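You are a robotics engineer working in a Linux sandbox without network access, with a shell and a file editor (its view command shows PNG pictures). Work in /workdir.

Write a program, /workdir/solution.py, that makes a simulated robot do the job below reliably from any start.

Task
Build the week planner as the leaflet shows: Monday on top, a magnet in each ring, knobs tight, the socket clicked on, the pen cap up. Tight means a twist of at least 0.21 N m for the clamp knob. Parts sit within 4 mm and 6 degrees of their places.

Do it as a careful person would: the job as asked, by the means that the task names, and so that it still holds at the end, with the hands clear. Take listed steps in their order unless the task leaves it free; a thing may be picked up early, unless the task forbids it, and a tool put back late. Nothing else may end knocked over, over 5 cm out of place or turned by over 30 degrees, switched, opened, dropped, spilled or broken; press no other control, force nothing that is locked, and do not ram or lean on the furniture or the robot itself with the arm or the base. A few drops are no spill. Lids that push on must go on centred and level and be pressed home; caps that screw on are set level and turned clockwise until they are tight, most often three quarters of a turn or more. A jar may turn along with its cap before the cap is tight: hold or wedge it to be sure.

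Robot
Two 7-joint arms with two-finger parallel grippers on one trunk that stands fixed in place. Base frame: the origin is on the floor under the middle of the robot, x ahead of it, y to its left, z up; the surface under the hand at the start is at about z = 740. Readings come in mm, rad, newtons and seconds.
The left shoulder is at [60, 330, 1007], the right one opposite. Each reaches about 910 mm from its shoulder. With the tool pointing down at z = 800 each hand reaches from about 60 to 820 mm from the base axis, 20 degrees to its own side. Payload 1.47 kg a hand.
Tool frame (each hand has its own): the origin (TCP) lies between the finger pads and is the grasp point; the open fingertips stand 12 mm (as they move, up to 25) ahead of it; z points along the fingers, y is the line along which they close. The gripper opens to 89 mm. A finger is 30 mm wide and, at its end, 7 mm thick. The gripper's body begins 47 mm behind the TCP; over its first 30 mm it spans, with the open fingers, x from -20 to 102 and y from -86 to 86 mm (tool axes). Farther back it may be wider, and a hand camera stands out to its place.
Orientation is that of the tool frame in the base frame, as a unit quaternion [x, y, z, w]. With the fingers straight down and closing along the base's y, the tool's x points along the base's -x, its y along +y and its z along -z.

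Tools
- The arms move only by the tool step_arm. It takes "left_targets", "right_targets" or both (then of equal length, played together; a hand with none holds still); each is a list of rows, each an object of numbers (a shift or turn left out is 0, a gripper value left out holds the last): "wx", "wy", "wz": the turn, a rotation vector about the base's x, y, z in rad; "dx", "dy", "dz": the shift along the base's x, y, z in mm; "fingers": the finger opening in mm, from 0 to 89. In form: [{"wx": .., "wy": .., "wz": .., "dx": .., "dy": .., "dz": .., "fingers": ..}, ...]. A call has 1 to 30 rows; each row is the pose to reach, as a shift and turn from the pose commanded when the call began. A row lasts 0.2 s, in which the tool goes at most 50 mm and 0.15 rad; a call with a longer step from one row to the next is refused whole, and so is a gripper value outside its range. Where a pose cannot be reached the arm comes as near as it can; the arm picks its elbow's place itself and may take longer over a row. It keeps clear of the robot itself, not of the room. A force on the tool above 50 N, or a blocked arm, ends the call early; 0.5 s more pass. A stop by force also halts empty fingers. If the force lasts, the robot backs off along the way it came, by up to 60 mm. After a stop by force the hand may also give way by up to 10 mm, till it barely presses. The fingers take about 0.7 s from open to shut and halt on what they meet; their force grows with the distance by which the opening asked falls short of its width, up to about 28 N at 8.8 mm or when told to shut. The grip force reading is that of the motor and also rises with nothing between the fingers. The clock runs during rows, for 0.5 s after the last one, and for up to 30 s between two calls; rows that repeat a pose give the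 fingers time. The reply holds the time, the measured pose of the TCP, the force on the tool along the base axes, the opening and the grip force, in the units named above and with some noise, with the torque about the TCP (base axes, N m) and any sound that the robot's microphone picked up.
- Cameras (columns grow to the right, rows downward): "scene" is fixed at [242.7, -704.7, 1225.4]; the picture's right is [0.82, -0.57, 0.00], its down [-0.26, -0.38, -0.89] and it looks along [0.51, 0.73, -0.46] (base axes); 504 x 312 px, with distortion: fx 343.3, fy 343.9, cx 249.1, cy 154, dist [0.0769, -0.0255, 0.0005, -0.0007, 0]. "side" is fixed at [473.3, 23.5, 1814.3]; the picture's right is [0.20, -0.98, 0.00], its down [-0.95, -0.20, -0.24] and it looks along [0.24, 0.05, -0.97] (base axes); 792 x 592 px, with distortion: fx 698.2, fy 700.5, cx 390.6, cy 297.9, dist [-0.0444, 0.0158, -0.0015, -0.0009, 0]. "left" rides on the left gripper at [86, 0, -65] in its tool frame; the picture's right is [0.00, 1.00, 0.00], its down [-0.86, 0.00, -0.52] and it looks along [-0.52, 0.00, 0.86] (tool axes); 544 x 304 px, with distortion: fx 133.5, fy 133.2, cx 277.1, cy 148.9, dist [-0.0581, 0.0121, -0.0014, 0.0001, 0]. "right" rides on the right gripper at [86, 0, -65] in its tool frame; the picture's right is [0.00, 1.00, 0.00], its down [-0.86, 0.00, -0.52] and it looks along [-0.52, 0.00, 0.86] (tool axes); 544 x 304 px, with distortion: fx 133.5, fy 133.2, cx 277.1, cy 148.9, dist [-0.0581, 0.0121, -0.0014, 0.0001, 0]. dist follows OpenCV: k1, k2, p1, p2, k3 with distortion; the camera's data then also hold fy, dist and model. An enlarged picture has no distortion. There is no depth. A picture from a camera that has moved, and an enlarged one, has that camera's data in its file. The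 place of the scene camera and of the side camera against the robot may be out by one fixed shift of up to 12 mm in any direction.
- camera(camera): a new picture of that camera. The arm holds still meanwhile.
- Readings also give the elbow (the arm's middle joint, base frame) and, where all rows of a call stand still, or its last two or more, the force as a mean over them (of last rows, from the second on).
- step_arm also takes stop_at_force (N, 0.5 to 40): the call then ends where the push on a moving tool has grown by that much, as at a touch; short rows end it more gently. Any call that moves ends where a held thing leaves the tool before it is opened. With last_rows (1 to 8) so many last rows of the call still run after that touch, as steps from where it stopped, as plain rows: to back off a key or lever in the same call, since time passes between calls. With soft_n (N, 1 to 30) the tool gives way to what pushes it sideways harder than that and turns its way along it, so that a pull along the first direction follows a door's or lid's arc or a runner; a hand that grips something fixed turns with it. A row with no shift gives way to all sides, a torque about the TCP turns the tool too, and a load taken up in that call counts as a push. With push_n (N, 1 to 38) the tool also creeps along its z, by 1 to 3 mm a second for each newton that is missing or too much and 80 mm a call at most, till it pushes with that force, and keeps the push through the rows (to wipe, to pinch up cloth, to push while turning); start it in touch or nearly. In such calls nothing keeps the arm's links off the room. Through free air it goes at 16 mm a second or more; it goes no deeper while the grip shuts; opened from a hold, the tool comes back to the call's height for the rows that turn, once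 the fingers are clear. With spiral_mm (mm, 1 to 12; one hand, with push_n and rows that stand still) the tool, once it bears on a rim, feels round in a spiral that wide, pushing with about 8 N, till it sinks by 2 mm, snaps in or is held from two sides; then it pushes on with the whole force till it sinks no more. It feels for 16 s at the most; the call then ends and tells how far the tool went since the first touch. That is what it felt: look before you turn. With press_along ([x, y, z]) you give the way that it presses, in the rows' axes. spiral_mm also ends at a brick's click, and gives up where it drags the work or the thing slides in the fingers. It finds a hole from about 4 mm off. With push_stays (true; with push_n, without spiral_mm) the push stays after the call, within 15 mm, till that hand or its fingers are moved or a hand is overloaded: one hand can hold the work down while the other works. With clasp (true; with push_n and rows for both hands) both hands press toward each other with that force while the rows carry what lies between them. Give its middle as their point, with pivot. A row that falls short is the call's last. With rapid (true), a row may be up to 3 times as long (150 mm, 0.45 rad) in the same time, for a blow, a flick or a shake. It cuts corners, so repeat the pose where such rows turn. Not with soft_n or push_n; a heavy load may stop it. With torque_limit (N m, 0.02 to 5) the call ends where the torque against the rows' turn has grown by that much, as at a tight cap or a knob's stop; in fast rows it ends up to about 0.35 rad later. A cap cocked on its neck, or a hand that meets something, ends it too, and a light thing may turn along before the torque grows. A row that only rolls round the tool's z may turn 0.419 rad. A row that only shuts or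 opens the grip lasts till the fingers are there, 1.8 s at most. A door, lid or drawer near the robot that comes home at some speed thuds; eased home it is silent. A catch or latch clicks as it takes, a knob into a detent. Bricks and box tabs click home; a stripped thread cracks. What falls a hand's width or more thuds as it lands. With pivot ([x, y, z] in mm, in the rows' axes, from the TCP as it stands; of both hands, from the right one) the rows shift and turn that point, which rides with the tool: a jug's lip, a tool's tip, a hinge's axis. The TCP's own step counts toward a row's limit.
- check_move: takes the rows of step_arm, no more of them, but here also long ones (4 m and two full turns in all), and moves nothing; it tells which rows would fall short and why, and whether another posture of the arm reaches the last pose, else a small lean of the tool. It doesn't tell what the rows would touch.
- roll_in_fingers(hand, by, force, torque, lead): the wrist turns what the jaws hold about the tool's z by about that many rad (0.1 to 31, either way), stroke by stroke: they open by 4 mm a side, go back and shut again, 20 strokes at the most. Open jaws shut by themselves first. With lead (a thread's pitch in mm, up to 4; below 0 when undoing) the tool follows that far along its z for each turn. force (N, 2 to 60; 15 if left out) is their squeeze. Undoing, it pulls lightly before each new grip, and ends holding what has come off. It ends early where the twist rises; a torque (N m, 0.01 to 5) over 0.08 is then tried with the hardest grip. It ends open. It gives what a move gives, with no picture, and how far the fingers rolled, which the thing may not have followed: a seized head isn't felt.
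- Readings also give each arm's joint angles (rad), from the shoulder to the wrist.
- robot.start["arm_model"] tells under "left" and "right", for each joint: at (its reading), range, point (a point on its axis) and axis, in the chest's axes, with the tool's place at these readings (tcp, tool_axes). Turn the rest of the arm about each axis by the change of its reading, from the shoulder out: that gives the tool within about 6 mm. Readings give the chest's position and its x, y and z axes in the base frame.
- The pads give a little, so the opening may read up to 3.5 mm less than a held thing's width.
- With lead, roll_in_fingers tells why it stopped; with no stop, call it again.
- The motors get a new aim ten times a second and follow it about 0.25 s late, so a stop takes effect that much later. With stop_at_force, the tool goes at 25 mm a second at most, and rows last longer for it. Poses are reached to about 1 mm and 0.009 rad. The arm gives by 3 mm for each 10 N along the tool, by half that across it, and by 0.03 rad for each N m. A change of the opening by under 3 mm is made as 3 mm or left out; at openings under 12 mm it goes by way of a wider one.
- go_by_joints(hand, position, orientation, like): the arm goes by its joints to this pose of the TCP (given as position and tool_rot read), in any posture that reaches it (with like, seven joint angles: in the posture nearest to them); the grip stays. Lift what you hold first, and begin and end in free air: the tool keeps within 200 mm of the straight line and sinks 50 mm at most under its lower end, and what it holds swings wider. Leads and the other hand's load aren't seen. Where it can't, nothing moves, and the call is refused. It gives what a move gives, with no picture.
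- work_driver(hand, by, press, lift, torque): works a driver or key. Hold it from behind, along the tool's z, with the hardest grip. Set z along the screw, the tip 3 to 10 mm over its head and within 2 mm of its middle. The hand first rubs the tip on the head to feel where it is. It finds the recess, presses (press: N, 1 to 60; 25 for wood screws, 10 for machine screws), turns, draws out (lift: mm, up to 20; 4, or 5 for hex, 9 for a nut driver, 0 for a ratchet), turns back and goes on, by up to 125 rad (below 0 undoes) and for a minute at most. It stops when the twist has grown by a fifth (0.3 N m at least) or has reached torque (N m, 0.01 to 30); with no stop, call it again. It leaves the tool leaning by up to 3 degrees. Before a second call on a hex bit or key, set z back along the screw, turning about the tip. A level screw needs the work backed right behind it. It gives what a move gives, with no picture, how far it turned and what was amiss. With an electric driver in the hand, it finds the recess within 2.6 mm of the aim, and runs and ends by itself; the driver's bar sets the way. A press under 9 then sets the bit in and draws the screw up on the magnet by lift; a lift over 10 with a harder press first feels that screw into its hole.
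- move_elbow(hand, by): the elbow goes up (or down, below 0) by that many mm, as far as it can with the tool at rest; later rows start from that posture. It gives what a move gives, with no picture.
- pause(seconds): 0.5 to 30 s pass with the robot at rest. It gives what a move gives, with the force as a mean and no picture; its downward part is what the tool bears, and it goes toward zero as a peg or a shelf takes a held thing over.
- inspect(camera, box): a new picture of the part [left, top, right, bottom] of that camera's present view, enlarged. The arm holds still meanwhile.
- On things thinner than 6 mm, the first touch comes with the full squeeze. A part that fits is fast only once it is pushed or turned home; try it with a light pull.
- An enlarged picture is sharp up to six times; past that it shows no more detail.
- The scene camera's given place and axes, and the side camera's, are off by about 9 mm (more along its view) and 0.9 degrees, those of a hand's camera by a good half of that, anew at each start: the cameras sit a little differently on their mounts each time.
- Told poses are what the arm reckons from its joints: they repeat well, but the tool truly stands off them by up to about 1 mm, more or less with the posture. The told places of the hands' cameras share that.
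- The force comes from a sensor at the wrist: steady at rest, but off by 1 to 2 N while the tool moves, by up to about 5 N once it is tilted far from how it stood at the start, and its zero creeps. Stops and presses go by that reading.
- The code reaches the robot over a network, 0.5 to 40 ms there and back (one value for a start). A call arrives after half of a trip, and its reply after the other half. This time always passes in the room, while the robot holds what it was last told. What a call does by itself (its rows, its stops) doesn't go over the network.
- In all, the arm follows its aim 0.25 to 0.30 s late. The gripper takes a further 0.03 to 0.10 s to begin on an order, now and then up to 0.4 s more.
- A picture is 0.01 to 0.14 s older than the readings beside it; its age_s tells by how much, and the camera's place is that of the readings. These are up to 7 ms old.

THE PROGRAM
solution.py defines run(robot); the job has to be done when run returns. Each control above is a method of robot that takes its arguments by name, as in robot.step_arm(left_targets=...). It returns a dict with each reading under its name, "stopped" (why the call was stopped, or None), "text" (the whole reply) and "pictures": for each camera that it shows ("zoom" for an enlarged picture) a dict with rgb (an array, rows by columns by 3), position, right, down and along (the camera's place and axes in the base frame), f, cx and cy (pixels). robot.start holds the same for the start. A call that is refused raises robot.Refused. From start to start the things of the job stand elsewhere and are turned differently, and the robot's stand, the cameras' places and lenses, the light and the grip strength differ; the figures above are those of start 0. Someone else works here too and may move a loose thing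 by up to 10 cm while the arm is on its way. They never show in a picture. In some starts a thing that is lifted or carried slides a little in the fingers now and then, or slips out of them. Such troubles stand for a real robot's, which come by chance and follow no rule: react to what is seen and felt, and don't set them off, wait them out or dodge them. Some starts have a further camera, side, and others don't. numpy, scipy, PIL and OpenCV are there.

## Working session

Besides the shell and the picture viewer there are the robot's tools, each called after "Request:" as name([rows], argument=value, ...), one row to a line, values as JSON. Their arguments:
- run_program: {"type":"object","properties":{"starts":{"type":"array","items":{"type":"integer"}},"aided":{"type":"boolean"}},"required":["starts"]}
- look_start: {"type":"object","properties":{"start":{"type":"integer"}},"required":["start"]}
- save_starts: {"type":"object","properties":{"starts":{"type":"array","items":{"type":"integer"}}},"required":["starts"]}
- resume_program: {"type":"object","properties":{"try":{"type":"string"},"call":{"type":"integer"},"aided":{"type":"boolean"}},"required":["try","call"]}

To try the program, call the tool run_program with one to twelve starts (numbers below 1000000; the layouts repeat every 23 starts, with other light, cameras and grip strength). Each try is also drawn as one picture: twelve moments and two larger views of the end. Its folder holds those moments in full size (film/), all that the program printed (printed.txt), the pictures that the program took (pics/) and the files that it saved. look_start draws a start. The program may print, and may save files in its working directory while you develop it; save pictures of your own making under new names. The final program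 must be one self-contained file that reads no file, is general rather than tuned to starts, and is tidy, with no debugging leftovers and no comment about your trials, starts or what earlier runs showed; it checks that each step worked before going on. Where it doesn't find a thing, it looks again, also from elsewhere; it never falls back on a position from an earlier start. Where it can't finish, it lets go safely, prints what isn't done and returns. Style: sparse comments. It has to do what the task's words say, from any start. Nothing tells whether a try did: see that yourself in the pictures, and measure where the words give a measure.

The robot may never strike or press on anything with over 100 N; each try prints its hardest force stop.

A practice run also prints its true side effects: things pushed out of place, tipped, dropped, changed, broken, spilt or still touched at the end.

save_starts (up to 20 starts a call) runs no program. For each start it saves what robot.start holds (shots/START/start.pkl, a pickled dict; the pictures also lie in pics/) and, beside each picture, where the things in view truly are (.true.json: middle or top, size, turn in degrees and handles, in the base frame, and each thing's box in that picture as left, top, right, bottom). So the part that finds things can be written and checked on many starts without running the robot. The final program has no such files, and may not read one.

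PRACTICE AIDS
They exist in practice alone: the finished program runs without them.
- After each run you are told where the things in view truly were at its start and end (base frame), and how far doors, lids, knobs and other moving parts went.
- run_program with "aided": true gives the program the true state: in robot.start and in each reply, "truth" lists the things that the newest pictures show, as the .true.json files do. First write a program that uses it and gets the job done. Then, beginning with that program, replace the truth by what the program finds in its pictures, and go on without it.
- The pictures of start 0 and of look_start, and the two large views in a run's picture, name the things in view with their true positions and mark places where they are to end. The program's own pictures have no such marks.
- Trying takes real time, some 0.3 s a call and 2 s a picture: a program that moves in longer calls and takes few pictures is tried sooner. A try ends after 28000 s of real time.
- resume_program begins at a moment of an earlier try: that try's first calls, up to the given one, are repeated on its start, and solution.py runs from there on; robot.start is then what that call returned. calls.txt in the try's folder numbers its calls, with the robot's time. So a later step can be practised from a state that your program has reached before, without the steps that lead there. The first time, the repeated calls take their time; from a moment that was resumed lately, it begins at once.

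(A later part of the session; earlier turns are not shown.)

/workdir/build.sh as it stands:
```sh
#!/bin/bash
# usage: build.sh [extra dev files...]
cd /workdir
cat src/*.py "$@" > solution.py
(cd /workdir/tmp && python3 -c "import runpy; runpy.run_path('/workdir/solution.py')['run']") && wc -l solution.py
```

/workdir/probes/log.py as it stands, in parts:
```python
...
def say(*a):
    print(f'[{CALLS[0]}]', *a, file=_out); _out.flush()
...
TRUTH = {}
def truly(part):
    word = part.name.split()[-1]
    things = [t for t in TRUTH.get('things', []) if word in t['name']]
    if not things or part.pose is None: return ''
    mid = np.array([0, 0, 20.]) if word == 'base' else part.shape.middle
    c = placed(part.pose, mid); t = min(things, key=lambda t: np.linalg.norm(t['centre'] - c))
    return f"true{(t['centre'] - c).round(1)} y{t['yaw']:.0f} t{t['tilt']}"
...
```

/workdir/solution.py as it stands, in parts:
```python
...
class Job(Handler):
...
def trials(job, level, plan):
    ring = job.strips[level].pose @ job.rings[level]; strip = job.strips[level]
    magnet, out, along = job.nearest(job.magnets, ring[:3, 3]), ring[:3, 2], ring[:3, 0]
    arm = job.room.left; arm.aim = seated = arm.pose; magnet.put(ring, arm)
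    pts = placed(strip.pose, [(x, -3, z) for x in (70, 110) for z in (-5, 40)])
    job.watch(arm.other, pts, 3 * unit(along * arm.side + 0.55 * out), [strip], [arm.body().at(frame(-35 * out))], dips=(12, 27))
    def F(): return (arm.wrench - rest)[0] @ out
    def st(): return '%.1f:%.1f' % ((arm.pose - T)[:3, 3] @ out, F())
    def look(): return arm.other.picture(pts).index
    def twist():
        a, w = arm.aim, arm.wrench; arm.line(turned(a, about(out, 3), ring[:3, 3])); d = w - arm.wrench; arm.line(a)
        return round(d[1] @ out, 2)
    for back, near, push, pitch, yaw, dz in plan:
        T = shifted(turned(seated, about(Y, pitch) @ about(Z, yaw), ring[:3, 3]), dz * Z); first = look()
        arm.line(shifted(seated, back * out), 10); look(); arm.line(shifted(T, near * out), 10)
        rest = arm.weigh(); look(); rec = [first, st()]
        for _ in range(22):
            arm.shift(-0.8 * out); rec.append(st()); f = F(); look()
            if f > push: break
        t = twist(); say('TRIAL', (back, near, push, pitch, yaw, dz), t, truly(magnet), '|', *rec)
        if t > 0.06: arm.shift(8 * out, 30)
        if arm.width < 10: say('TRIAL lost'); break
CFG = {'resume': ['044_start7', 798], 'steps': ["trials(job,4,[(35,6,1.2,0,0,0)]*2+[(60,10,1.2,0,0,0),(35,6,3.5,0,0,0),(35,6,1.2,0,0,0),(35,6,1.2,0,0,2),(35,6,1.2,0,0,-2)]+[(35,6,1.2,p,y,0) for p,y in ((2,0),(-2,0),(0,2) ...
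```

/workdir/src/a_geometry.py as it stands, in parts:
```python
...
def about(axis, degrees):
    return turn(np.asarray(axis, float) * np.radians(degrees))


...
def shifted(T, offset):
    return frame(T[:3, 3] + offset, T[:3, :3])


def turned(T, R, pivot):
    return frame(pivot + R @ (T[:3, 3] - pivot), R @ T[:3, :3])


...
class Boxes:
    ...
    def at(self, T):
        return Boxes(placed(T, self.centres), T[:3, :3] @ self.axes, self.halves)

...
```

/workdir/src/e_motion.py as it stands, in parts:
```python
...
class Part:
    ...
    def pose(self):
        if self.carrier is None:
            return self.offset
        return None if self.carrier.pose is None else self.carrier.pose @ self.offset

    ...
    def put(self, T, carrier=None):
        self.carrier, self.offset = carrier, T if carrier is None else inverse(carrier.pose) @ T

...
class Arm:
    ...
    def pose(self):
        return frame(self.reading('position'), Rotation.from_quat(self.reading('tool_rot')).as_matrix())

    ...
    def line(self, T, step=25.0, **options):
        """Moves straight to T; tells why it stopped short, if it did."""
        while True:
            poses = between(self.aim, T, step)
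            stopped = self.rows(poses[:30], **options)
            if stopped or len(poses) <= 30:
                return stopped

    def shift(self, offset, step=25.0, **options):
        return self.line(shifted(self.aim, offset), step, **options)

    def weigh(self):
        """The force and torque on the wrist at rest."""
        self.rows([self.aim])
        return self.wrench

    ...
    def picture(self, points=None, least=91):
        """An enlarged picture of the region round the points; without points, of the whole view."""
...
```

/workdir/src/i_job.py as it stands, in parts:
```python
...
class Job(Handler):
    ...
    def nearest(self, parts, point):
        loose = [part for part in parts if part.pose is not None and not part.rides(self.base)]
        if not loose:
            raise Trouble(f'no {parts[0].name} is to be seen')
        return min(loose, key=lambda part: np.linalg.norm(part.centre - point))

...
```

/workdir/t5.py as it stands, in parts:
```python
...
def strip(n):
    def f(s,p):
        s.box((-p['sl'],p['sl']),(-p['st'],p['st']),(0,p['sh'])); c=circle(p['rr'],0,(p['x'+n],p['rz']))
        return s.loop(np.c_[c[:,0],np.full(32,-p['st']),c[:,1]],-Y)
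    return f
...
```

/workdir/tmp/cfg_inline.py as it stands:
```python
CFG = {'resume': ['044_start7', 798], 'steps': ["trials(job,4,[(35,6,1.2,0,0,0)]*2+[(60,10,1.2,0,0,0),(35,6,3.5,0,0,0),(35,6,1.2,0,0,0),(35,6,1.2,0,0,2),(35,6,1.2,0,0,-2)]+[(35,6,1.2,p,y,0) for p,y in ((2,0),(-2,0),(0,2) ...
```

```bash
cd /workdir && cat tmp/t27.py; ls runs | tail -12; grep TRIAL runs/053*/dev.txt | cut -c1-330 | head -16; cat show.py; cat mk.sh; cat probes/log.py
```

```text
import pickle,cv2,numpy as np,re,sys,glob
R=sorted(glob.glob('runs/*'))[-1]
L=pickle.load(open(R+'/log.pkl','rb'))
def im(i): return np.log(cv2.GaussianBlur(cv2.imdecode(np.frombuffer(L[i]['rgb'],np.uint8),1).astype(np.float32).sum(2),(0,0),1.2)+9)
def loc(I,J,x0,x1,y0,y1,r=22):
    x0,x1,y0,y1=[int(v*.544) for v in (x0,x1,y0,y1)]; G=lambda A: cv2.Sobel(A,-1,1,0)
    d=cv2.matchTemplate(G(I)[y0:y1,x0-r:x1+r],G(J)[y0:y1,x0:x1],cv2.TM_CCOEFF_NORMED)[0]; k=d[1:-1].argmax()+1
    return k-r+(d[k-1]-d[k+1])/(2*(d[k-1]-2*d[k]+d[k+1]))
J=im(1)
for l in open(R+'/dev.txt'):
    if 'TRIAL (' in l:
        h,w=l.split('|'); w=w.split(); a=int(w[0]); I=[im(i) for i in range(a,a+len(w)+1)]
        print(' '.join(h.split()[2:])); print('  hand            ',*['%4.1f'%float(x.split(':')[0]) for x in w[1:]],w[-1].split(':')[1])
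        for n,b,s in (('strip',(400,480,200,330),3.5),('post ',(600,640,250,450),4.4))[1:]: print('  ',n,*['%4.1f'%(-loc(i,J,*b)/s) for i in I])
    elif 'TROUBLE' in l or 'CRASH' in l: print(l[:300])
045_start7
046_start1
046_start10
046_start13
046_start20
047_start7
048_start7
049_start7
050_start7
051_start7
052_start7
053_start7
[825] TRIAL (35, 6, 1.2, 0, 0, 0) -0.0 true[-3.1 -0.3  0.9] y-90 t90 | 0 5.7:0.0 4.7:-0.1 4.9:-0.2 3.3:-0.3 2.5:-0.3 1.8:-0.3 1.2:-0.2 0.3:0.5 -0.1:1.2
[847] TRIAL (35, 6, 1.2, 0, 0, 0) 0.0 true[-3.6 -0.2  0.8] y-90 t90 | 11 5.5:0.0 5.5:-0.0 4.0:0.1 3.2:0.1 3.3:0.0 2.1:0.2 1.1:0.3 0.1:1.2
[881] TRIAL (60, 10, 1.2, 0, 0, 0) 0.01 true[-2.9 -0.1  0.5] y-90 t90 | 21 9.5:0.0 9.6:0.1 7.9:0.1 7.0:0.2 7.1:0.2 5.7:0.3 4.7:0.4 4.9:0.3 3.5:0.2 2.3:0.0 1.5:0.0 1.4:0.4 0.6:0.6 -0.2:1.3
[911] TRIAL (35, 6, 3.5, 0, 0, 0) -0.0 true[-3.2 -0.1 -0.9] y-90 t90 | 37 6.0:0.0 5.1:-0.1 3.4:-0.1 3.6:-0.1 2.5:-0.4 1.3:-0.2 1.3:-0.2 0.6:0.3 -0.2:1.2 -0.6:1.3 -0.8:2.3 -1.5:3.6
[937] TRIAL (35, 6, 1.2, 0, 0, 0) -0.02 true[-2.9  0.3  0.4] y-90 t90 | 51 5.7:0.0 5.0:-0.0 3.6:0.3 3.8:0.3 2.9:0.1 1.6:-0.0 1.3:0.2 0.6:0.3 0.0:1.2 -0.9:1.7
[961] TRIAL (35, 6, 1.2, 0, 0, 2) 0.01 true[-3.2 -0.1  0.7] y-90 t90 | 63 5.5:0.0 4.6:0.3 4.8:0.2 3.4:-0.0 2.3:-0.0 1.0:-0.1 1.1:-0.1 0.6:0.5 -0.3:1.7
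[985] TRIAL (35, 6, 1.2, 0, 0, -2) -0.0 true[-3.2 -0.4 -1.2] y-90 t90 | 74 5.6:0.0 4.9:-0.1 5.0:-0.1 3.2:-0.1 2.4:-0.2 0.8:-0.1 1.1:-0.3 0.4:0.4 -0.3:1.2
[1013] TRIAL (35, 6, 1.2, 2, 0, 0) 0.01 true[-3.2  0.3  0.4] y-89 t88 | 85 5.6:0.0 4.6:-0.1 4.4:-0.1 3.4:0.0 2.4:0.0 1.8:-0.1 1.0:0.0 0.4:0.8 -0.5:1.1 -0.7:0.8 -1.1:2.5
[1037] TRIAL (35, 6, 1.2, 2, 0, 0) -0.0 true[-3.7 -0.2  0.7] y-89 t88 | 98 6.1:0.0 5.0:-0.1 4.1:0.1 3.6:0.1 2.9:-0.0 1.9:0.1 0.5:0.5 0.6:0.3 0.0:1.2
[1063] TRIAL (35, 6, 1.2, -2, 0, 0) 0.0 true[-3.6  0.7  0.4] y-91 t92 | 109 5.7:0.0 5.7:-0.1 4.1:-0.0 3.2:0.0 2.5:0.1 2.0:-0.0 1.3:-0.1 0.4:0.9 -0.2:0.9 -0.6:1.6
[1087] TRIAL (35, 6, 1.2, -2, 0, 0) -0.0 true[-3.1 -0.5  0.4] y-91 t92 | 121 5.3:0.0 5.3:-0.2 4.5:0.1 3.1:-0.2 2.3:-0.2 2.3:-0.2 1.2:-0.1 0.6:0.6 -0.4:1.3
[1109] TRIAL (35, 6, 1.2, 0, 2, 0) 0.01 true[-3.4 -0.9  0.8] y-88 t90 | 132 5.8:0.0 4.8:0.1 3.5:0.2 3.7:0.1 2.7:0.2 1.3:0.1 1.3:0.1 0.7:1.2
[1133] TRIAL (35, 6, 1.2, 0, 2, 0) 0.0 true[-3.2 -0.8  0.5] y-89 t90 | 142 5.3:0.0 5.3:-0.1 3.9:-0.3 3.1:-0.1 3.1:0.1 1.3:0.1 0.9:0.7 0.9:0.4 0.1:1.2
[1159] TRIAL (35, 6, 1.2, 0, -2, 0) -0.0 true[-2.7 -0.9  0.9] y-92 t90 | 153 5.6:0.0 4.8:0.1 4.9:-0.0 3.3:0.3 2.4:0.1 2.4:0.2 1.1:0.3 0.4:0.2 -0.3:0.9 -1.0:2.2
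[1185] TRIAL (35, 6, 1.2, 0, -2, 0) -0.01 true[-2.9 -0.8  0.6] y-92 t90 | 165 5.9:0.0 5.0:-0.2 3.5:-0.1 3.6:-0.0 2.7:0.1 1.3:-0.0 1.4:0.1 0.3:0.1 -0.6:0.6 -1.0:1.5
from t10 import *
import os, glob, copy
def show(run,cols,w,idx,plain=False):
    if run.lstrip('-').isdigit(): run=os.path.basename(sorted(glob.glob('/workdir/runs/*'))[int(run)])
    V=views(run); K=kinds(); ims=[]
    for i in idx:
        v=V[i]; last={}
        for name,g,T,s,a in v.p['fits']: last[name]=T
        items=[] if plain else [(K[n].shape,T) for n,T in last.items() if n in K]
        v.pose=v.p.get('pose2',v.pose)
        im=overlay(v,items=items,s=2)
        cv2.putText(im,str(i),(5,40),0,1.4,(0,255,255),3); ims.append(im)
    mont(ims,cols,'/workdir/tmp/m.png',w)
if __name__=='__main__':
    show(sys.argv[1],int(sys.argv[2]),int(sys.argv[3]),[int(a) for a in sys.argv[4:] if a!='p'],'p' in sys.argv)
#!/bin/bash
# mk.sh [@run:call] "stmt"... : dev build with the steps inlined (EXTRA=probe files)
cd /workdir; python3 cfg.py "$@"; echo "CFG = $(python3 -c "import json;print(json.load(open('cfg.json')))")" > tmp/cfg_inline.py
./build.sh probes/log.py probes/drop.py probes/p19.py $EXTRA tmp/cfg_inline.py


import pickle, os, time, traceback
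LOG = []
_out = open('dev.txt', 'w')
np.set_printoptions(suppress=True, linewidth=200, precision=2, legacy='1.25')
CALLS = [0]
def say(*a):
    print(f'[{CALLS[0]}]', *a, file=_out); _out.flush()
def xyz(T): return np.r_[T[:3,3],np.degrees(turn_vector(T[:3,:3]))]
_call = Room.call
def call(self, control, **k):
    try: r = _call(self, control, **k)
    except Trouble as e:
        say('REFUSED', control, {a: np.round(b, 2) for a, b in k.items() if a in ('position', 'like')}, self.readings.get(k.get('hand', 'left') + '_joint angles'), str(e)[:200]); CALLS[0] += 1; raise
    CALLS[0] += 1
    if r.get('truth') and control == 'inspect': TRUTH['things'] = r['truth']['things'] if isinstance(r['truth'], dict) else r['truth']
    extra = [l for l in r['text'].split('\n') if not l.startswith(('t:', 'left_', 'right_', 'chest', 'left joints', 'right joints')) and 'joints allow' not in l and 'stops so far' not in l] if control not in ('inspect', 'camera') else []
    if (r.get('stopped') or extra) and not (len(extra) == 1 and 'as much as was asked' in extra[0]): say('  ~', control, ' | '.join(extra).replace('the force on the tool changed by as much as was asked; the commanded pose now lies on the row\'s line, as far along as the tool got', 'TOUCH')[:300])
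    return r
Room.call = call
_picture = Arm.picture
def picture(self, points=None, least=91):
    v = _picture(self, points, least); v.index = len(LOG)
    if len(LOG) > 20: settle(LOG[-20])
    LOG.append(dict(rgb=cv2.imencode('.jpg', np.ascontiguousarray(v.rgb), [cv2.IMWRITE_JPEG_QUALITY, 97, cv2.IMWRITE_JPEG_SAMPLING_FACTOR, cv2.IMWRITE_JPEG_SAMPLING_FACTOR_444])[1].tobytes(), f=v.f, cx=v.centre[0], cy=v.centre[1], pose=v.pose, tool=self.pose, hand=self.hand, w=self.width, tag=TAG[0], mount=self.mount, white=self.white, call=CALLS[0], fits=[], view=v))
    return v
Arm.picture = picture
_sighting = Sighting.__init__
def sighting(self, kind, guess, views, sigma, *a, **k):
    _sighting(self, kind, guess, views, sigma, *a, **k)
    if not QUIET[0]:
        name = NAMES.get(id(kind))
        for v in views: LOG[v.index]['fits'].append((name, guess, self.pose, sigma, a))
        say('  see', name, [v.index for v in views], 'q %.2f s %.2f n %d mm %.2f' % (self.quality, self.fit.score, self.fit.count, self.mismatch), 'd', placed(self.pose, kind.shape.middle) - placed(guess, kind.shape.middle), np.degrees(turn_vector(self.pose[:3,:3] @ guess[:3,:3].T)))
Sighting.__init__ = sighting
QUIET, NAMES, TAG = [False], {}, ['']
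_identify = Handler.identify
def identify(self, parts, former, views):
    QUIET[0] = True; t0 = time.time()
    lost = [p for p in parts if p.pose is None]
    try: return _identify(self, parts, former, views)
    finally:
        QUIET[0] = False
        say('found', views[0].index, views[-1].index, round(time.time() - t0, 1), '; '.join(f'{p.name[:4]} ' + ('MISSING' if p.pose is None else str(p.centre.round().astype(int))) for p in lost))
Handler.identify = identify
_examine = Handler.examine
def examine(self, part):
    a, t0 = part.pose, time.time(); FALLEN.clear(); _examine(self, part)
    for s in FALLEN:
        for v in s.views: LOG[v.index]['fits'].append((NAMES.get(id(part.kind)), a, s.pose, None, ()))
        was = part.pose; part.put(s.pose)
        say('EXAMINE', part.name, was is not None, part.centre.round(), 'up', part.pose[2, :3].round(2), 'moved', np.round(gap(a, part.pose)), 'q', [round(s.quality, 2)], [v.index for v in s.views], truly(part), 'mm %.2f %.0fs' % (s.mismatch, time.time() - t0)); part.put(was)
FALLEN, _fallen = [], fallen_sighting
def fallen_sighting(*a): FALLEN.append(_fallen(*a)); return FALLEN[-1]
Handler.examine = examine
_gone = Handler.gone
def gone(self, part, views):
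    QUIET[0] = True
    try: return _gone(self, part, views)
    finally: QUIET[0] = False
Handler.gone = gone
def traced(cls, name, show):
    f = getattr(cls, name)
    def g(self, *a, **k):
        t0 = time.time(); r = f(self, *a, **k); say(name, show(self, r, *a), '%.1fs' % (time.time() - t0)); return r
    setattr(cls, name, g)
def pose_words(T):
    z = T[:3, 2]; return f'{T[:3,3].round().astype(int)} z{z.round(2)} x{T[:3,0].round(1)}'
def leg_words(legs): return ' + '.join(f'{l.take.arm.hand} c{l.cost:.1f} h{l.take.hold.tool[:3,3].round()} o{l.take.opening} {pose_words(l.take.pose @ l.take.grasp)} -> {pose_words(l.leave.pose @ l.leave.grasp)}' for l in legs) or 'NONE'
traced(Planner, 'relay', lambda s, r, *a: s.part.name + ' ' + leg_words(r)); traced(Planner, 'handover', lambda s, r, *a: s.part.name + ' ' + leg_words(r))
_take = Handler.take
def take(self, part, leg):
    say('TAKE', part.name, leg_words([leg])); _take(self, part, leg); say('  held', leg.take.arm.width, truly(part))
Handler.take = take
TRUTH = {}
def truly(part):
    word = part.name.split()[-1]
    things = [t for t in TRUTH.get('things', []) if word in t['name']]
    if not things or part.pose is None: return ''
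    mid = np.array([0, 0, 20.]) if word == 'base' else part.shape.middle
    c = placed(part.pose, mid); t = min(things, key=lambda t: np.linalg.norm(t['centre'] - c))
    return f"true{(t['centre'] - c).round(1)} y{t['yaw']:.0f} t{t['tilt']}"
_lower = Handler.lower
def lower(part, goal, *a, **k):
    arm = part.carrier; _line = arm.line; rec = []
    def line(T, *a, **k):
        s = _line(T, *a, **k); rec.append((xyz(inverse(goal) @ part.pose), arm.wrench)); return s
    arm.line = line
    try: return _lower(part, goal, *a, **k)
    finally:
        del arm.line
        rest = rec[0][1]; W = np.array([(w - rest).ravel() for _, w in rec[1:]])
        say('  lower end', rec[-1][0].round(1), 'F', W[-1].round(1), 'steps', len(rec), 'maxlat %.1f maxT %.2f' % (np.abs(W[:, :2]).max(), np.abs(W[:, 3:]).max()), 'Fz', ' '.join('%.0f:%.0f' % (p[2], (w[0] - rest[0]) @ goal[:3, 2]) for p, w in rec[2:] if abs((w[0] - rest[0]) @ goal[:3, 2]) > 1))
Handler.lower = staticmethod(lower)
_line_up = Handler.line_up
def line_up(self, part, seat):
    r = _line_up(self, part, seat); say('  lined', r, truly(part), 'base', truly(self.base)); return r
Handler.line_up = line_up
_confirm = Handler.confirm
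def confirm(self, arm, part):
    try: return _confirm(self, arm, part)
    finally: say('  CONFIRM', part.name, truly(part), 'base', truly(self.base))
Handler.confirm = confirm
_fit = Fit.__init__
def fit(self, shots, guess, sigma, *a, **k):
    _fit(self, shots, guess, sigma, *a, **k)
    if shots[0][0].spacing == 2.5:
        v = shots[0][1]; c = k.get('pivot'); c = guess[:3, 3] if c is None else c
        LOG[v.index]['built'] = ({k: x for k, x in vars(shots[0][0]).items() if k not in ('boxes', 'rows')}, self.pose)
        say('  site', v.index, 'q %.2f n %d' % (self.score, self.count), 'd', placed(self.pose @ inverse(guess), c) - c, np.degrees(turn_vector(self.pose[:3,:3] @ guess[:3,:3].T)), 'eye', v.eye.round())
Fit.__init__ = fit
_trouble = Trouble.__init__
def trouble(self, *a): _trouble(self, *a); say('TROUBLE', str(self)[:150])
Trouble.__init__ = trouble
def settle(p):
    v = p.pop('view', None)
    if v: p['blockers'] = vars(v.blockers); p['pose2'] = v.pose; p['shade'] = v.shade
def save():
    for p in LOG: settle(p)
    pickle.dump(LOG, open('log.pkl', 'wb'))
def cube(c, r): return np.array(c) + r * np.array(list(itertools.product((-1, 1), repeat=3)))
def plain(job, v):
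    if isinstance(v, Part): return ('@part', job.room.parts.index(v))
    if isinstance(v, Arm): return ('@arm', v.hand)
    if isinstance(v, Boxes): return ('@boxes', vars(v))
    if isinstance(v, Hold): return ('@hold', vars(v))
    if isinstance(v, dict): return {k: plain(job, x) for k, x in v.items()}
    if isinstance(v, list): return [plain(job, x) for x in v]
    return v
def live(job, v):
    if isinstance(v, tuple) and len(v) == 2 and isinstance(v[0], str) and v[0][0] == '@':
        return job.room.parts[v[1]] if v[0] == '@part' else getattr(job.room, v[1]) if v[0] == '@arm' else Hold(**v[1]) if v[0] == '@hold' else Boxes(**v[1])
    if isinstance(v, dict): return {k: live(job, x) for k, x in v.items()}
    if isinstance(v, list): return [live(job, x) for x in v]
    return v
def state(job):
    drop = ('room', 'robot', 'kind', 'shape', 'chain', 'lens', 'readings', 'arms', 'steps', 'attempt')
    return [(o, {k: v for k, v in vars(o).items() if k not in drop}) for o in [job, job.room, *job.room.arms, *job.room.parts]]
def checkpoint(job, name):
    st = {k: v for k, v in START[0].items() if k != 'truth'}; st['pictures'] = {h: dict(st['pictures'][h], rgb=np.zeros(st['pictures'][h]['rgb'].shape[:2] + (0,))) for h in ('left', 'right')}
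    pickle.dump((CALLS[0], st, {k: v for k, v in job.room.readings.items() if k not in ('pictures', 'truth')}, [plain(job, d) for o, d in state(job)]), open(f'ck_{CALLS[0]}.pkl', 'wb'))
    pass
START, T0 = [None], time.time()
def make_job(robot, resume=None):
    if resume:
        CALLS[0], st, readings, states = pickle.load(open(f'/workdir/runs/{resume[0]}/ck_{resume[1]}.pkl', 'rb'))
        class Shim:
            start = st
            def __getattr__(s, n): return getattr(robot, n)
        job = Job(Shim()); START[0] = st
        job.room.readings.update(readings); job.room.readings.update(robot.start)
        for (o, _), d in zip(state(job), states): vars(o).update(live(job, d))
    else:
        job = Job(robot); START[0] = robot.start
    NAMES.update({id(p.kind): i for i, p in enumerate(job.room.parts)}); NAMES.update({id(p.kind): p.name.split()[-1] if 'strip' not in p.name else p.kind.colour for p in job.room.parts})
    return job
src_run = run
def run(robot):
    try: main(robot)
    except Exception: say('CRASH', ' | '.join(l.strip() for l in traceback.format_exc().split('\n') if '~~' not in l and '^^' not in l)[-700:]); print('crash')
    finally: save()
```

View /workdir/tmp/m.png

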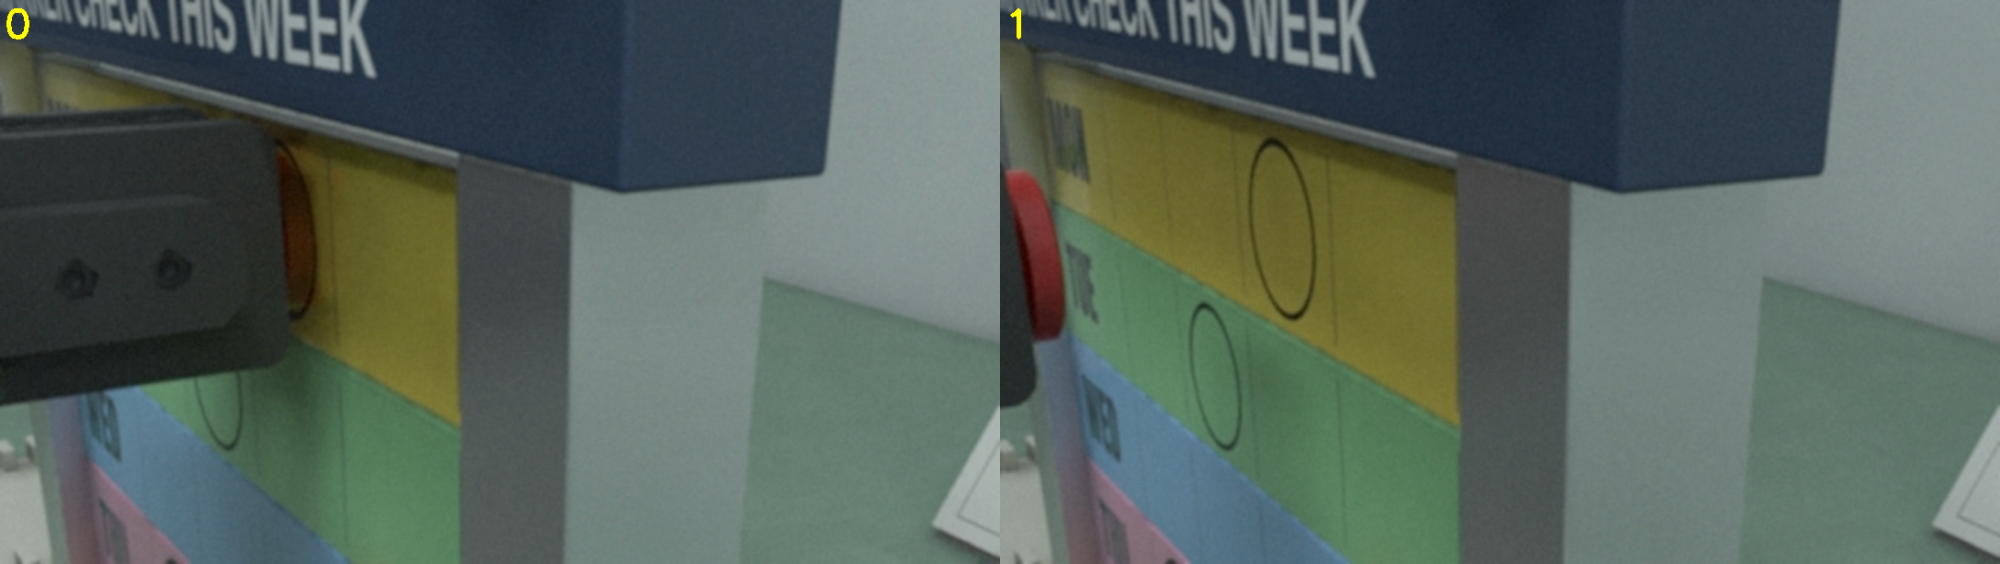

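```bash
cd /workdir && sed -i "s/for n,b,s in (('strip',(400,480,200,330),3.5),('post ',(600,640,250,450),4.4))\[1:\]:/for n,b,s in (('rail ',(805,860,20,150),5.0),):/" tmp/t27.py && python3 tmp/t27.py | cut -c1-140 | head -48
```

```text
(35, 6, 1.2, 0, 0, 0) -0.0 true[-3.1 -0.3 0.9] y-90 t90
  hand              5.7  4.7  4.9  3.3  2.5  1.8  1.2  0.3 -0.1 1.2
   rail  -0.1  0.0 -0.1  0.1 -0.0 -0.0  0.1  1.6  0.9  0.4 -0.6
(35, 6, 1.2, 0, 0, 0) 0.0 true[-3.6 -0.2 0.8] y-90 t90
  hand              5.5  5.5  4.0  3.2  3.3  2.1  1.1  0.1 1.2
   rail  -0.6 -0.5 -0.5 -0.5 -0.4 -0.5 -0.4  1.2  0.8 -0.0
(60, 10, 1.2, 0, 0, 0) 0.01 true[-2.9 -0.1 0.5] y-90 t90
  hand              9.5  9.6  7.9  7.0  7.1  5.7  4.7  4.9  3.5  2.3  1.5  1.4  0.6 -0.2 1.3
   rail   0.0  0.2  0.2  0.1  0.2  0.2  0.1  0.2  0.0  0.2  0.2  1.8  1.6  1.0  0.6 -0.5
(35, 6, 3.5, 0, 0, 0) -0.0 true[-3.2 -0.1 -0.9] y-90 t90
  hand              6.0  5.1  3.4  3.6  2.5  1.3  1.3  0.6 -0.2 -0.6 -0.8 -1.5 3.6
   rail  -0.5 -0.3 -0.4 -0.4 -0.4 -0.3 -0.5  0.9  0.8  0.5 -0.5 -1.2 -1.5 -1.9
(35, 6, 1.2, 0, 0, 0) -0.02 true[-2.9 0.3 0.4] y-90 t90
  hand              5.7  5.0  3.6  3.8  2.9  1.6  1.3  0.6  0.0 -0.9 1.7
   rail  -1.7 -1.1 -0.9 -1.2 -1.0 -1.1 -1.0 -0.9 -1.0 -0.1 -0.4 -1.3
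(35, 6, 1.2, 0, 0, 2) 0.01 true[-3.2 -0.1 0.7] y-90 t90
  hand              5.5  4.6  4.8  3.4  2.3  1.0  1.1  0.6 -0.3 1.7
   rail  -1.4 -1.1 -1.3 -1.0 -1.2 -1.2 -1.0  0.5  0.7  0.3 -0.5
(35, 6, 1.2, 0, 0, -2) -0.0 true[-3.2 -0.4 -1.2] y-90 t90
  hand              5.6  4.9  5.0  3.2  2.4  0.8  1.1  0.4 -0.3 1.2
   rail  -0.6 -0.4 -0.5 -0.4 -0.5 -0.5 -0.3  0.7  0.6  0.3 -0.5
(35, 6, 1.2, 2, 0, 0) 0.01 true[-3.2 0.3 0.4] y-89 t88
  hand              5.6  4.6  4.4  3.4  2.4  1.8  1.0  0.4 -0.5 -0.7 -1.1 2.5
   rail  -0.6 -0.5 -0.4 -0.6 -0.5 -0.4 -0.5  1.1  0.6  0.1 -1.0 -1.1 -1.6
(35, 6, 1.2, 2, 0, 0) -0.0 true[-3.7 -0.2 0.7] y-89 t88
  hand              6.1  5.0  4.1  3.6  2.9  1.9  0.5  0.6  0.0 1.2
   rail  -2.0 -1.0 -1.1 -1.0 -1.1 -0.9 -0.9  0.7  0.3  0.4 -0.6
(35, 6, 1.2, -2, 0, 0) 0.0 true[-3.6 0.7 0.4] y-91 t92
  hand              5.7  5.7  4.1  3.2  2.5  2.0  1.3  0.4 -0.2 -0.6 1.6
   rail  -1.2 -1.1 -1.1 -1.1 -1.2 -1.1 -1.1 -1.1  0.5  0.0 -0.7 -1.5
(35, 6, 1.2, -2, 0, 0) -0.0 true[-3.1 -0.5 0.4] y-91 t92
  hand              5.3  5.3  4.5  3.1  2.3  2.3  1.2  0.6 -0.4 1.3
   rail  -1.6 -1.2 -1.3 -1.3 -1.2 -1.3 -1.1 -1.2  0.6 -0.0 -0.9
(35, 6, 1.2, 0, 2, 0) 0.01 true[-3.4 -0.9 0.8] y-88 t90
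  hand              5.8  4.8  3.5  3.7  2.7  1.3  1.3  0.7 1.2
   rail  -1.1 -1.2 -1.2 -1.3 -1.2 -1.2 -1.2  0.3  0.4 -0.1
(35, 6, 1.2, 0, 2, 0) 0.0 true[-3.2 -0.8 0.5] y-89 t90
  hand              5.3  5.3  3.9  3.1  3.1  1.3  0.9  0.9  0.1 1.2
   rail  -0.1 -0.4 -0.4 -0.5 -0.5 -0.4 -0.5  0.7  0.4  0.4 -0.7
(35, 6, 1.2, 0, -2, 0) -0.0 true[-2.7 -0.9 0.9] y-92 t90
  hand              5.6  4.8  4.9  3.3  2.4  2.4  1.1  0.4 -0.3 -1.0 2.2
   rail  -1.2 -1.1 -1.2 -1.1 -1.2 -1.1 -1.3 -1.1 -1.1 -0.6 -0.8 -1.6
(35, 6, 1.2, 0, -2, 0) -0.01 true[-2.9 -0.8 0.6] y-92 t90
  hand              5.9  5.0  3.5  3.6  2.7  1.3  1.4  0.3 -0.6 -1.0 1.5
   rail  -1.5 -1.2 -1.1 -1.2 -1.3 -1.2 -1.2 -1.1 -1.2 -0.5 -0.8 -1.5
```

```bash
cd /workdir
cat > probes/p21.py <<'E'
def trials(job, level, plan):
    ring = job.strips[level].pose @ job.rings[level]; strip = job.strips[level]
    magnet, out, along = job.nearest(job.magnets, ring[:3, 3]), ring[:3, 2], ring[:3, 0]
    arm = job.room.left; arm.aim = seated = arm.pose; magnet.put(ring, arm)
    def true(word, c): return np.array(min((t for t in TRUTH['things'] if word in t['name']), key=lambda t: np.linalg.norm(t['centre'] - c))['centre'])
    def rel():
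        arm.picture(); return (true('magnet', magnet.centre) - true('strip', strip.centre)) @ ring[:3, :3]
    def twist():
        a, w = arm.aim, arm.wrench; arm.line(turned(a, about(out, 3), magnet.pose[:3, 3])); d = w - arm.wrench; arm.line(a)
        return round(d[1] @ out, 2)
    r0 = rel(); say('TRIAL r0', r0)
    for step, end in plan:
        arm.line(shifted(seated, 36 * out), 10); rest = arm.weigh(); r1 = rel() - r0
        seated = shifted(seated, (((arm.pose - seated)[:3, 3] @ out) - r1[2]) * out)
        s = arm.line(shifted(seated, end * out), step); F = (arm.wrench - rest)[0] @ ring[:3, :3]; at = (arm.pose - seated)[:3, 3] @ ring[:3, :3]
        r2 = rel() - r0
        for n in range(6):
            if (arm.wrench - rest)[0] @ out > 1.2: break
            arm.shift(-0.8 * out)
        t = twist(); say('TRIAL', (step, end), t, 'before', r1.round(1), 'after', r2.round(1), 'hand', at.round(1), 'F', F.round(1), n, s, 'base', truly(job.base))
        if t > 0.06: arm.shift(8 * out, 30)
        if arm.width < 10: say('TRIAL lost'); break
E
EXTRA=probes/p21.py ./mk.sh @052_start7:798 "trials(job,4,[(s,e) for _ in range(2) for s,e in ((2,0),(4,0),(6,0),(9,0),(12,0),(4,-1.5),(6,-1.5),(9,-1.5),(12,-1.5),(18,-1))])"; ls runs/052_start7/*.pkl runs/053_start7/*.pkl; cat cfg.json; cat probes/p19.py
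```

```text
2418 solution.py
runs/052_start7/log.pkl
runs/053_start7/log.pkl
{"resume": ["052_start7", 798], "steps": ["trials(job,4,[(s,e) for _ in range(2) for s,e in ((2,0),(4,0),(6,0),(9,0),(12,0),(4,-1.5),(6,-1.5),(9,-1.5),(12,-1.5),(18,-1))])"]}import json
_creep = Arm.creep
def creep(self, way, force, steps):
    a, f = self.pose, self.wrench[0]; r = _creep(self, way, force, steps); CREEP[:] = ['%s%.1f:%.1f' % ('T' if r else 'f', (self.pose - a)[:3, 3] @ way, (f - self.wrench[0]) @ way)]; say('  creep', *CREEP); return r
Arm.creep, CREEP = creep, []
_stick = Job.stick_magnet
def stick(self, level):
    _stick(self, level); ring = self.strips[level].pose @ self.rings[level]
    if TRUTH:
        m, s = (min((t for t in TRUTH['things'] if w in t['name']), key=lambda t: np.linalg.norm(t['centre'] - ring[:3, 3]), default=None) for w in ('magnet', 'strip'))
        if m and s: say('  MAGNET', ((m['centre'] - ring[:3, 3]) - (s['centre'] - self.strips[level].centre)).round(1), 'tilt', m['tilt'], 'yaw', round(m['yaw'] % 180))
Job.stick_magnet = stick
_click = Job.click_socket
def click(self):
    rec = []
    def c(*a, **k): r = Room.call(self.room, *a, **k); rec.append(max((a.wrench[0][2], a.pose[2, 3]) for a in self.room.arms)); return r
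    self.room.call = c
    try: return _click(self)
    finally: del self.room.call; say('  socket', self.room.snaps, ' '.join('%.0f:%.1f' % (f, z - TABLE) for f, z in rec if f > 3))
Job.click_socket = click
def crash(): say('CRASH', ' | '.join(l.strip() for l in traceback.format_exc().split('\n') if '~~' not in l and '^^' not in l)[-500:])
def main(robot):
    global Job
    cfg = CFG
    job = make_job(robot, cfg.get('resume')); N = int(os.getcwd().split('start')[-1]); S = list(job.steps()); attempt = job.attempt
    def logged(step, *a):
        i = next(i for i, s in enumerate(S) if s[1:] == (step, *a))
        say('STEP', i, S[i][0], 't', round(job.room.readings['t']), 'real', round(time.time() - T0)); attempt(step, *a); checkpoint(job, '')
    job.attempt = logged
    def go(*ix):
        for i in ix: job.attempt(*S[i][1:])
    def whole(first=0):
        global Job
        real, Job, job.steps = Job, lambda robot: job, lambda: S[first:]
        try: src_run(robot)
        finally: Job = real
        say('END t', round(job.room.readings['t']), 'real', round(time.time() - T0))
    def tolerant(first=0):
        for i in range(first, len(S)):
            try: go(i)
            except (Trouble, DeadEnd) as e:
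                say('FAILED', i, e); print('FAILED', i, e)
                if i < 10: break
                job.recover()
        job.stand_clear(); say('END t', round(job.room.readings['t']), 'real', round(time.time() - T0))
    for line in cfg['steps']:
        try: exec(line, dict(globals(), job=job, N=N, go=go, whole=whole, tolerant=tolerant))
        except Exception: crash()
```

```bash
cd /workdir && EXTRA=probes/p21.py ./mk.sh @044_start7:798 "trials(job,4,[(s,e) for _ in range(2) for s,e in ((2,0),(4,0),(6,0),(9,0),(12,0),(4,-1.5),(6,-1.5),(9,-1.5),(12,-1.5),(18,-1))])"; head -3 runs/053_start7/dev.txt | cut -c1-200; head -5 runs/053_start7/calls.txt | cut -c1-200; sed -n 893,900p runs/053_start7/calls.txt | cut -c1-100
```

```text
2418 solution.py
[825] TRIAL (35, 6, 1.2, 0, 0, 0) -0.0 true[-3.1 -0.3  0.9] y-90 t90 | 0 5.7:0.0 4.7:-0.1 4.9:-0.2 3.3:-0.3 2.5:-0.3 1.8:-0.3 1.2:-0.2 0.3:0.5 -0.1:1.2
[847] TRIAL (35, 6, 1.2, 0, 0, 0) 0.0 true[-3.6 -0.2  0.8] y-90 t90 | 11 5.5:0.0 5.5:-0.0 4.0:0.1 3.2:0.1 3.3:0.0 2.1:0.2 1.1:0.3 0.1:1.2
[881] TRIAL (60, 10, 1.2, 0, 0, 0) 0.01 true[-2.9 -0.1  0.5] y-90 t90 | 21 9.5:0.0 9.6:0.1 7.9:0.1 7.0:0.2 7.1:0.2 5.7:0.3 4.7:0.4 4.9:0.3 3.5:0.2 2.3:0.0 1.5:0.0 1.4:0.4 0.6:0.6 -0.2:1.3
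1 3.3 s go_by_joints
2 5.9 s go_by_joints
3 6.7 s step_arm
4 8.3 s step_arm
5 8.3 s inspect
893 1394.7 s step_arm
894 1395.4 s step_arm
895 1396.2 s step_arm
896 1398.7 s go_by_joints
897 1400.6 s go_by_joints
898 1401.4 s step_arm
899 1401.4 s inspect
900 1402.8 s step_arm
```

Request:
resume_program(try="052_start7", call=895, aided=true)

```text
start 7: the program ran to its end; ended at 1529 s after 160 calls; force stops 0; side effects: planner magnet is still touched; picture: runs/054_start7/film.png
truly, at the start (base frame, mm): planner base middle [699.0, 53.0, 760.0], turned -115.0 degrees; grooved post middle [714.0, -154.0, 751.0], turned -82.0 degrees; grooved post middle [696.0, -228.0, 751.0], turned -89.0 degrees; head rail middle [666.0, -284.0, 750.0], turned 4.0 degrees; day strip middle [729.0, 360.0, 759.0], turned -90.0 degrees; pin magnet middle [559.0, 146.0, 751.0], turned -70.0 degrees; day strip middle [553.0, 373.0, 755.0], turned -90.0 degrees; pin magnet middle [531.0, 94.0, 751.0], turned -107.0 degrees; day strip middle [787.0, 340.0, 743.0], turned -91.0 degrees; pin magnet middle [531.0, 46.0, 751.0], turned -88.0 degrees; day strip middle [573.0, 353.0, 743.0], turned -90.0 degrees; pin magnet middle [555.0, -9.0, 751.0], turned -87.0 degrees; day strip middle [671.0, 333.0, 759.0], turned -105.0 degrees; pin magnet middle [535.0, -97.0, 751.0], turned -76.0 degrees; planner pen middle [825.0, 320.0, 751.0], turned -180.0 degrees; mini eraser middle [879.0, -278.0, 753.0], turned -8.0 degrees
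truly, at the end (base frame, mm): planner base middle [620.0, 21.0, 760.0], turned -91.0 degrees; grooved post middle [640.0, 136.0, 857.0], turned -91.0 degrees; grooved post middle [637.0, -94.0, 857.0], turned 89.0 degrees; head rail middle [636.0, 22.0, 944.0], turned 89.0 degrees; day strip middle [640.0, 21.0, 795.0], turned -91.0 degrees; pin magnet middle [521.0, 220.0, 752.0], turned -85.0 degrees; day strip middle [639.0, 20.0, 825.0], turned -91.0 degrees; pin magnet middle [531.0, 94.0, 751.0], turned -107.0 degrees; day strip middle [639.0, 21.0, 855.0], turned -91.0 degrees; pin magnet middle [622.0, -14.0, 915.0], turned -90.0 degrees; day strip middle [638.0, 21.0, 885.0], turned -91.0 degrees; pin magnet middle [561.0, -179.0, 752.0], turned -72.0 degrees; day strip middle [637.0, 22.0, 917.0], turned -91.0 degrees; pin magnet middle [535.0, -97.0, 751.0], turned -76.0 degrees; planner pen middle [825.0, 320.0, 751.0], turned -180.0 degrees; mini eraser middle [879.0, -278.0, 753.0], turned -8.0 degrees
```

```bash
cd /workdir && cut -c1-190 runs/054*/dev.txt | ./sq
```

```text
[799] TRIAL r0 [35.97 -0.09 15.07]
[808] TRIAL (2, 0) -0.0 before [-0.1 0 35] after [0 0 0] hand [0.3 -0.4 -0.5] F [0 0 0.7] 2 None base true[-3 2 0] y-91 t0
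[815] TRIAL (4, 0) 0.0 before [0.9 0 38] after [1 -1 0] hand [0.5 -1.6 0.8] F [-0.5 0.1 2] 0 None base true[-3 2 0] y-91 t0
[823] TRIAL (6, 0) -0.0 before [-0.1 -1 35] after [1 0 0] hand [0.4 -0.8 0] F [0.2 0.3 1] 1 None base true[-3 2 0] y-91 t0
[831] TRIAL (9, 0) 0.01 before [-0.1 0 35] after [0 -1 0] hand [-0.3 -1.4 -0.2] F [-0.1 0.1 0.1] 1 None base true[-3 2 0] y-91 t0
[839] TRIAL (12, 0) -0.01 before [-0.1 0 36] after [0 -1 0] hand [-0.4 -1.4 -0.3] F [0.3 0 0.7] 1 None base true[-3 2 0] y-91 t0
[846] TRIAL (4, -1.5) -0.02 before [-0.1 -1 36] after [1 -1 0] hand [0.8 -1.3 -0.2] F [0.4 0.5 2] 0 None base true[-3 2 0] y-91 t0
[853] TRIAL (6, -1.5) 0.01 before [-0.1 -1 35] after [0 -1 0] hand [0.7 -1.1 -1] F [-0.1 0.6 2.1] 0 None base true[-3 2 0] y-91 t0
[860] TRIAL (9, -1.5) 0.0 before [-1.1 0 37] after [0 -1 0] hand [0.9 -1.4 0.3] F [-0.6 0.7 3.4] 0 None base true[-3 2 0] y-91 t0
[867] TRIAL (12, -1.5) 0.13 before [-1.1 0 36] after [-2 0 1] hand [0 -0.3 -0.2] F [-1.3 1.5 4.4] 0 None base true[-3 2 0] y-91 t0
[879] TRIAL (18, -1) 0.01 before [0.9 -1 31] after [1 0 0] hand [-0.5 -0.9 -1.9] F [0 0.1 0.4] 4 None base true[-3 2 0] y-91 t0
[886] TRIAL (2, 0) 0.01 before [1.9 0 39] after [2 0 0] hand [0.7 -1.3 -0.2] F [0.3 0 1.4] 0 None base true[-3 2 0] y-91 t0
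[894] TRIAL (4, 0) 0.01 before [0.9 -1 36] after [0 -1 0] hand [0.3 -1.2 0.3] F [0.1 0 0.2] 1 None base true[-3 2 0] y-91 t0
[902] TRIAL (6, 0) -0.0 before [0.9 -1 35] after [0 0 0] hand [0 -0.9 -0.5] F [0 0 0.4] 1 None base true[-3 2 0] y-91 t0
[909] TRIAL (9, 0) -0.0 before [-0.1 -1 36] after [0 -1 0] hand [0.4 -1.5 0] F [0.4 0.4 1.5] 0 None base true[-3 2 0] y-91 t0
[918] TRIAL (12, 0) 0.0 before [-1.1 0 34] after [-1 0 0] hand [0.2 -1 -0.3] F [0 -0.1 0.4] 2 None base true[-3 2 0] y-91 t0
[925] TRIAL (4, -1.5) 0.0 before [-1.1 0 36] after [-1 0 0] hand [0.2 -1.3 -1.2] F [-0.5 0.4 2.5] 0 None base true[-3 2 0] y-91 t0
[932] TRIAL (6, -1.5) 0.19 before [-1.1 -1 37] after [-1 0 0] hand [0.5 -0.9 -0.4] F [-2.2 1.6 4.4] 0 None base true[-3 1 0] y-91 t0
[942] TRIAL (9, -1.5) 0.0 before [-0.1 0 32] after [1 0 0] hand [-0.3 -1.4 -1.6] F [0.2 -0.2 0.1] 2 None base true[-3 1 0] y-91 t0
[950] TRIAL (12, -1.5) 0.01 before [0.9 0 38] after [0 -1 0] hand [0.5 -1.6 -1.2] F [0.2 -0.3 0.4] 1 None base true[-3 1 0] y-91 t0
[957] TRIAL (18, -1) 0.16 before [-0.1 0 37] after [0 0 0] hand [-0.1 -1 -0.3] F [-1.4 1.2 4.1] 0 None base true[-3 1 0] y-91 t0
```

```bash
cd /workdir && python3 - <<'E'
s=open('probes/p21.py').read()
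s=s.replace("""        for n in range(6):
            if (arm.wrench - rest)[0] @ out > 1.2: break
            arm.shift(-0.8 * out)
""","""        for n in range(9):
            if (arm.wrench - rest)[0] @ out < 3: break
            arm.shift(0.8 * out)
        n = n, ((arm.wrench - rest)[0] @ ring[:3, :3]).round(1)
""").replace("'before', r1.round(1), ","")
open('probes/p21.py','w').write(s)
E
EXTRA=probes/p21.py ./mk.sh @044_start7:798 "trials(job,4,[(s,e) for _ in range(3) for s,e in ((1.5,-4.5),(12,-3),(12,-4.5),(12,-6),(8,-4.5),(18,-4.5),(5,-5),(18,-6))])"
```

```text
2419 solution.py
```

Request:
resume_program(try="052_start7", call=895, aided=true)

```text
start 7: the program ran to its end; ended at 1607 s after 258 calls; force stops 0; side effects: planner magnet is still touched; picture: runs/055_start7/film.png
truly, at the start (base frame, mm): planner base middle [699.0, 53.0, 760.0], turned -115.0 degrees; grooved post middle [714.0, -154.0, 751.0], turned -82.0 degrees; grooved post middle [696.0, -228.0, 751.0], turned -89.0 degrees; head rail middle [666.0, -284.0, 750.0], turned 4.0 degrees; day strip middle [729.0, 360.0, 759.0], turned -90.0 degrees; pin magnet middle [559.0, 146.0, 751.0], turned -70.0 degrees; day strip middle [553.0, 373.0, 755.0], turned -90.0 degrees; pin magnet middle [531.0, 94.0, 751.0], turned -107.0 degrees; day strip middle [787.0, 340.0, 743.0], turned -91.0 degrees; pin magnet middle [531.0, 46.0, 751.0], turned -88.0 degrees; day strip middle [573.0, 353.0, 743.0], turned -90.0 degrees; pin magnet middle [555.0, -9.0, 751.0], turned -87.0 degrees; day strip middle [671.0, 333.0, 759.0], turned -105.0 degrees; pin magnet middle [535.0, -97.0, 751.0], turned -76.0 degrees; planner pen middle [825.0, 320.0, 751.0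], turned -180.0 degrees; mini eraser middle [879.0, -278.0, 753.0], turned -8.0 degrees
truly, at the end (base frame, mm): planner base middle [620.0, 21.0, 760.0], turned -90.0 degrees; grooved post middle [642.0, 136.0, 857.0], turned -90.0 degrees; grooved post middle [641.0, -94.0, 857.0], turned 90.0 degrees; head rail middle [642.0, 21.0, 944.0], turned 90.0 degrees; day strip middle [640.0, 21.0, 795.0], turned -90.0 degrees; pin magnet middle [521.0, 220.0, 752.0], turned -85.0 degrees; day strip middle [641.0, 20.0, 825.0], turned -90.0 degrees; pin magnet middle [531.0, 94.0, 751.0], turned -107.0 degrees; day strip middle [641.0, 20.0, 855.0], turned -90.0 degrees; pin magnet middle [628.0, -15.0, 916.0], turned -90.0 degrees; day strip middle [642.0, 20.0, 885.0], turned -90.0 degrees; pin magnet middle [561.0, -179.0, 752.0], turned -72.0 degrees; day strip middle [643.0, 22.0, 915.0], turned -90.0 degrees; pin magnet middle [535.0, -97.0, 751.0], turned -76.0 degrees; planner pen middle [825.0, 320.0, 751.0], turned -180.0 degrees; mini eraser middle [879.0, -278.0, 753.0], turned -8.0 degrees
```

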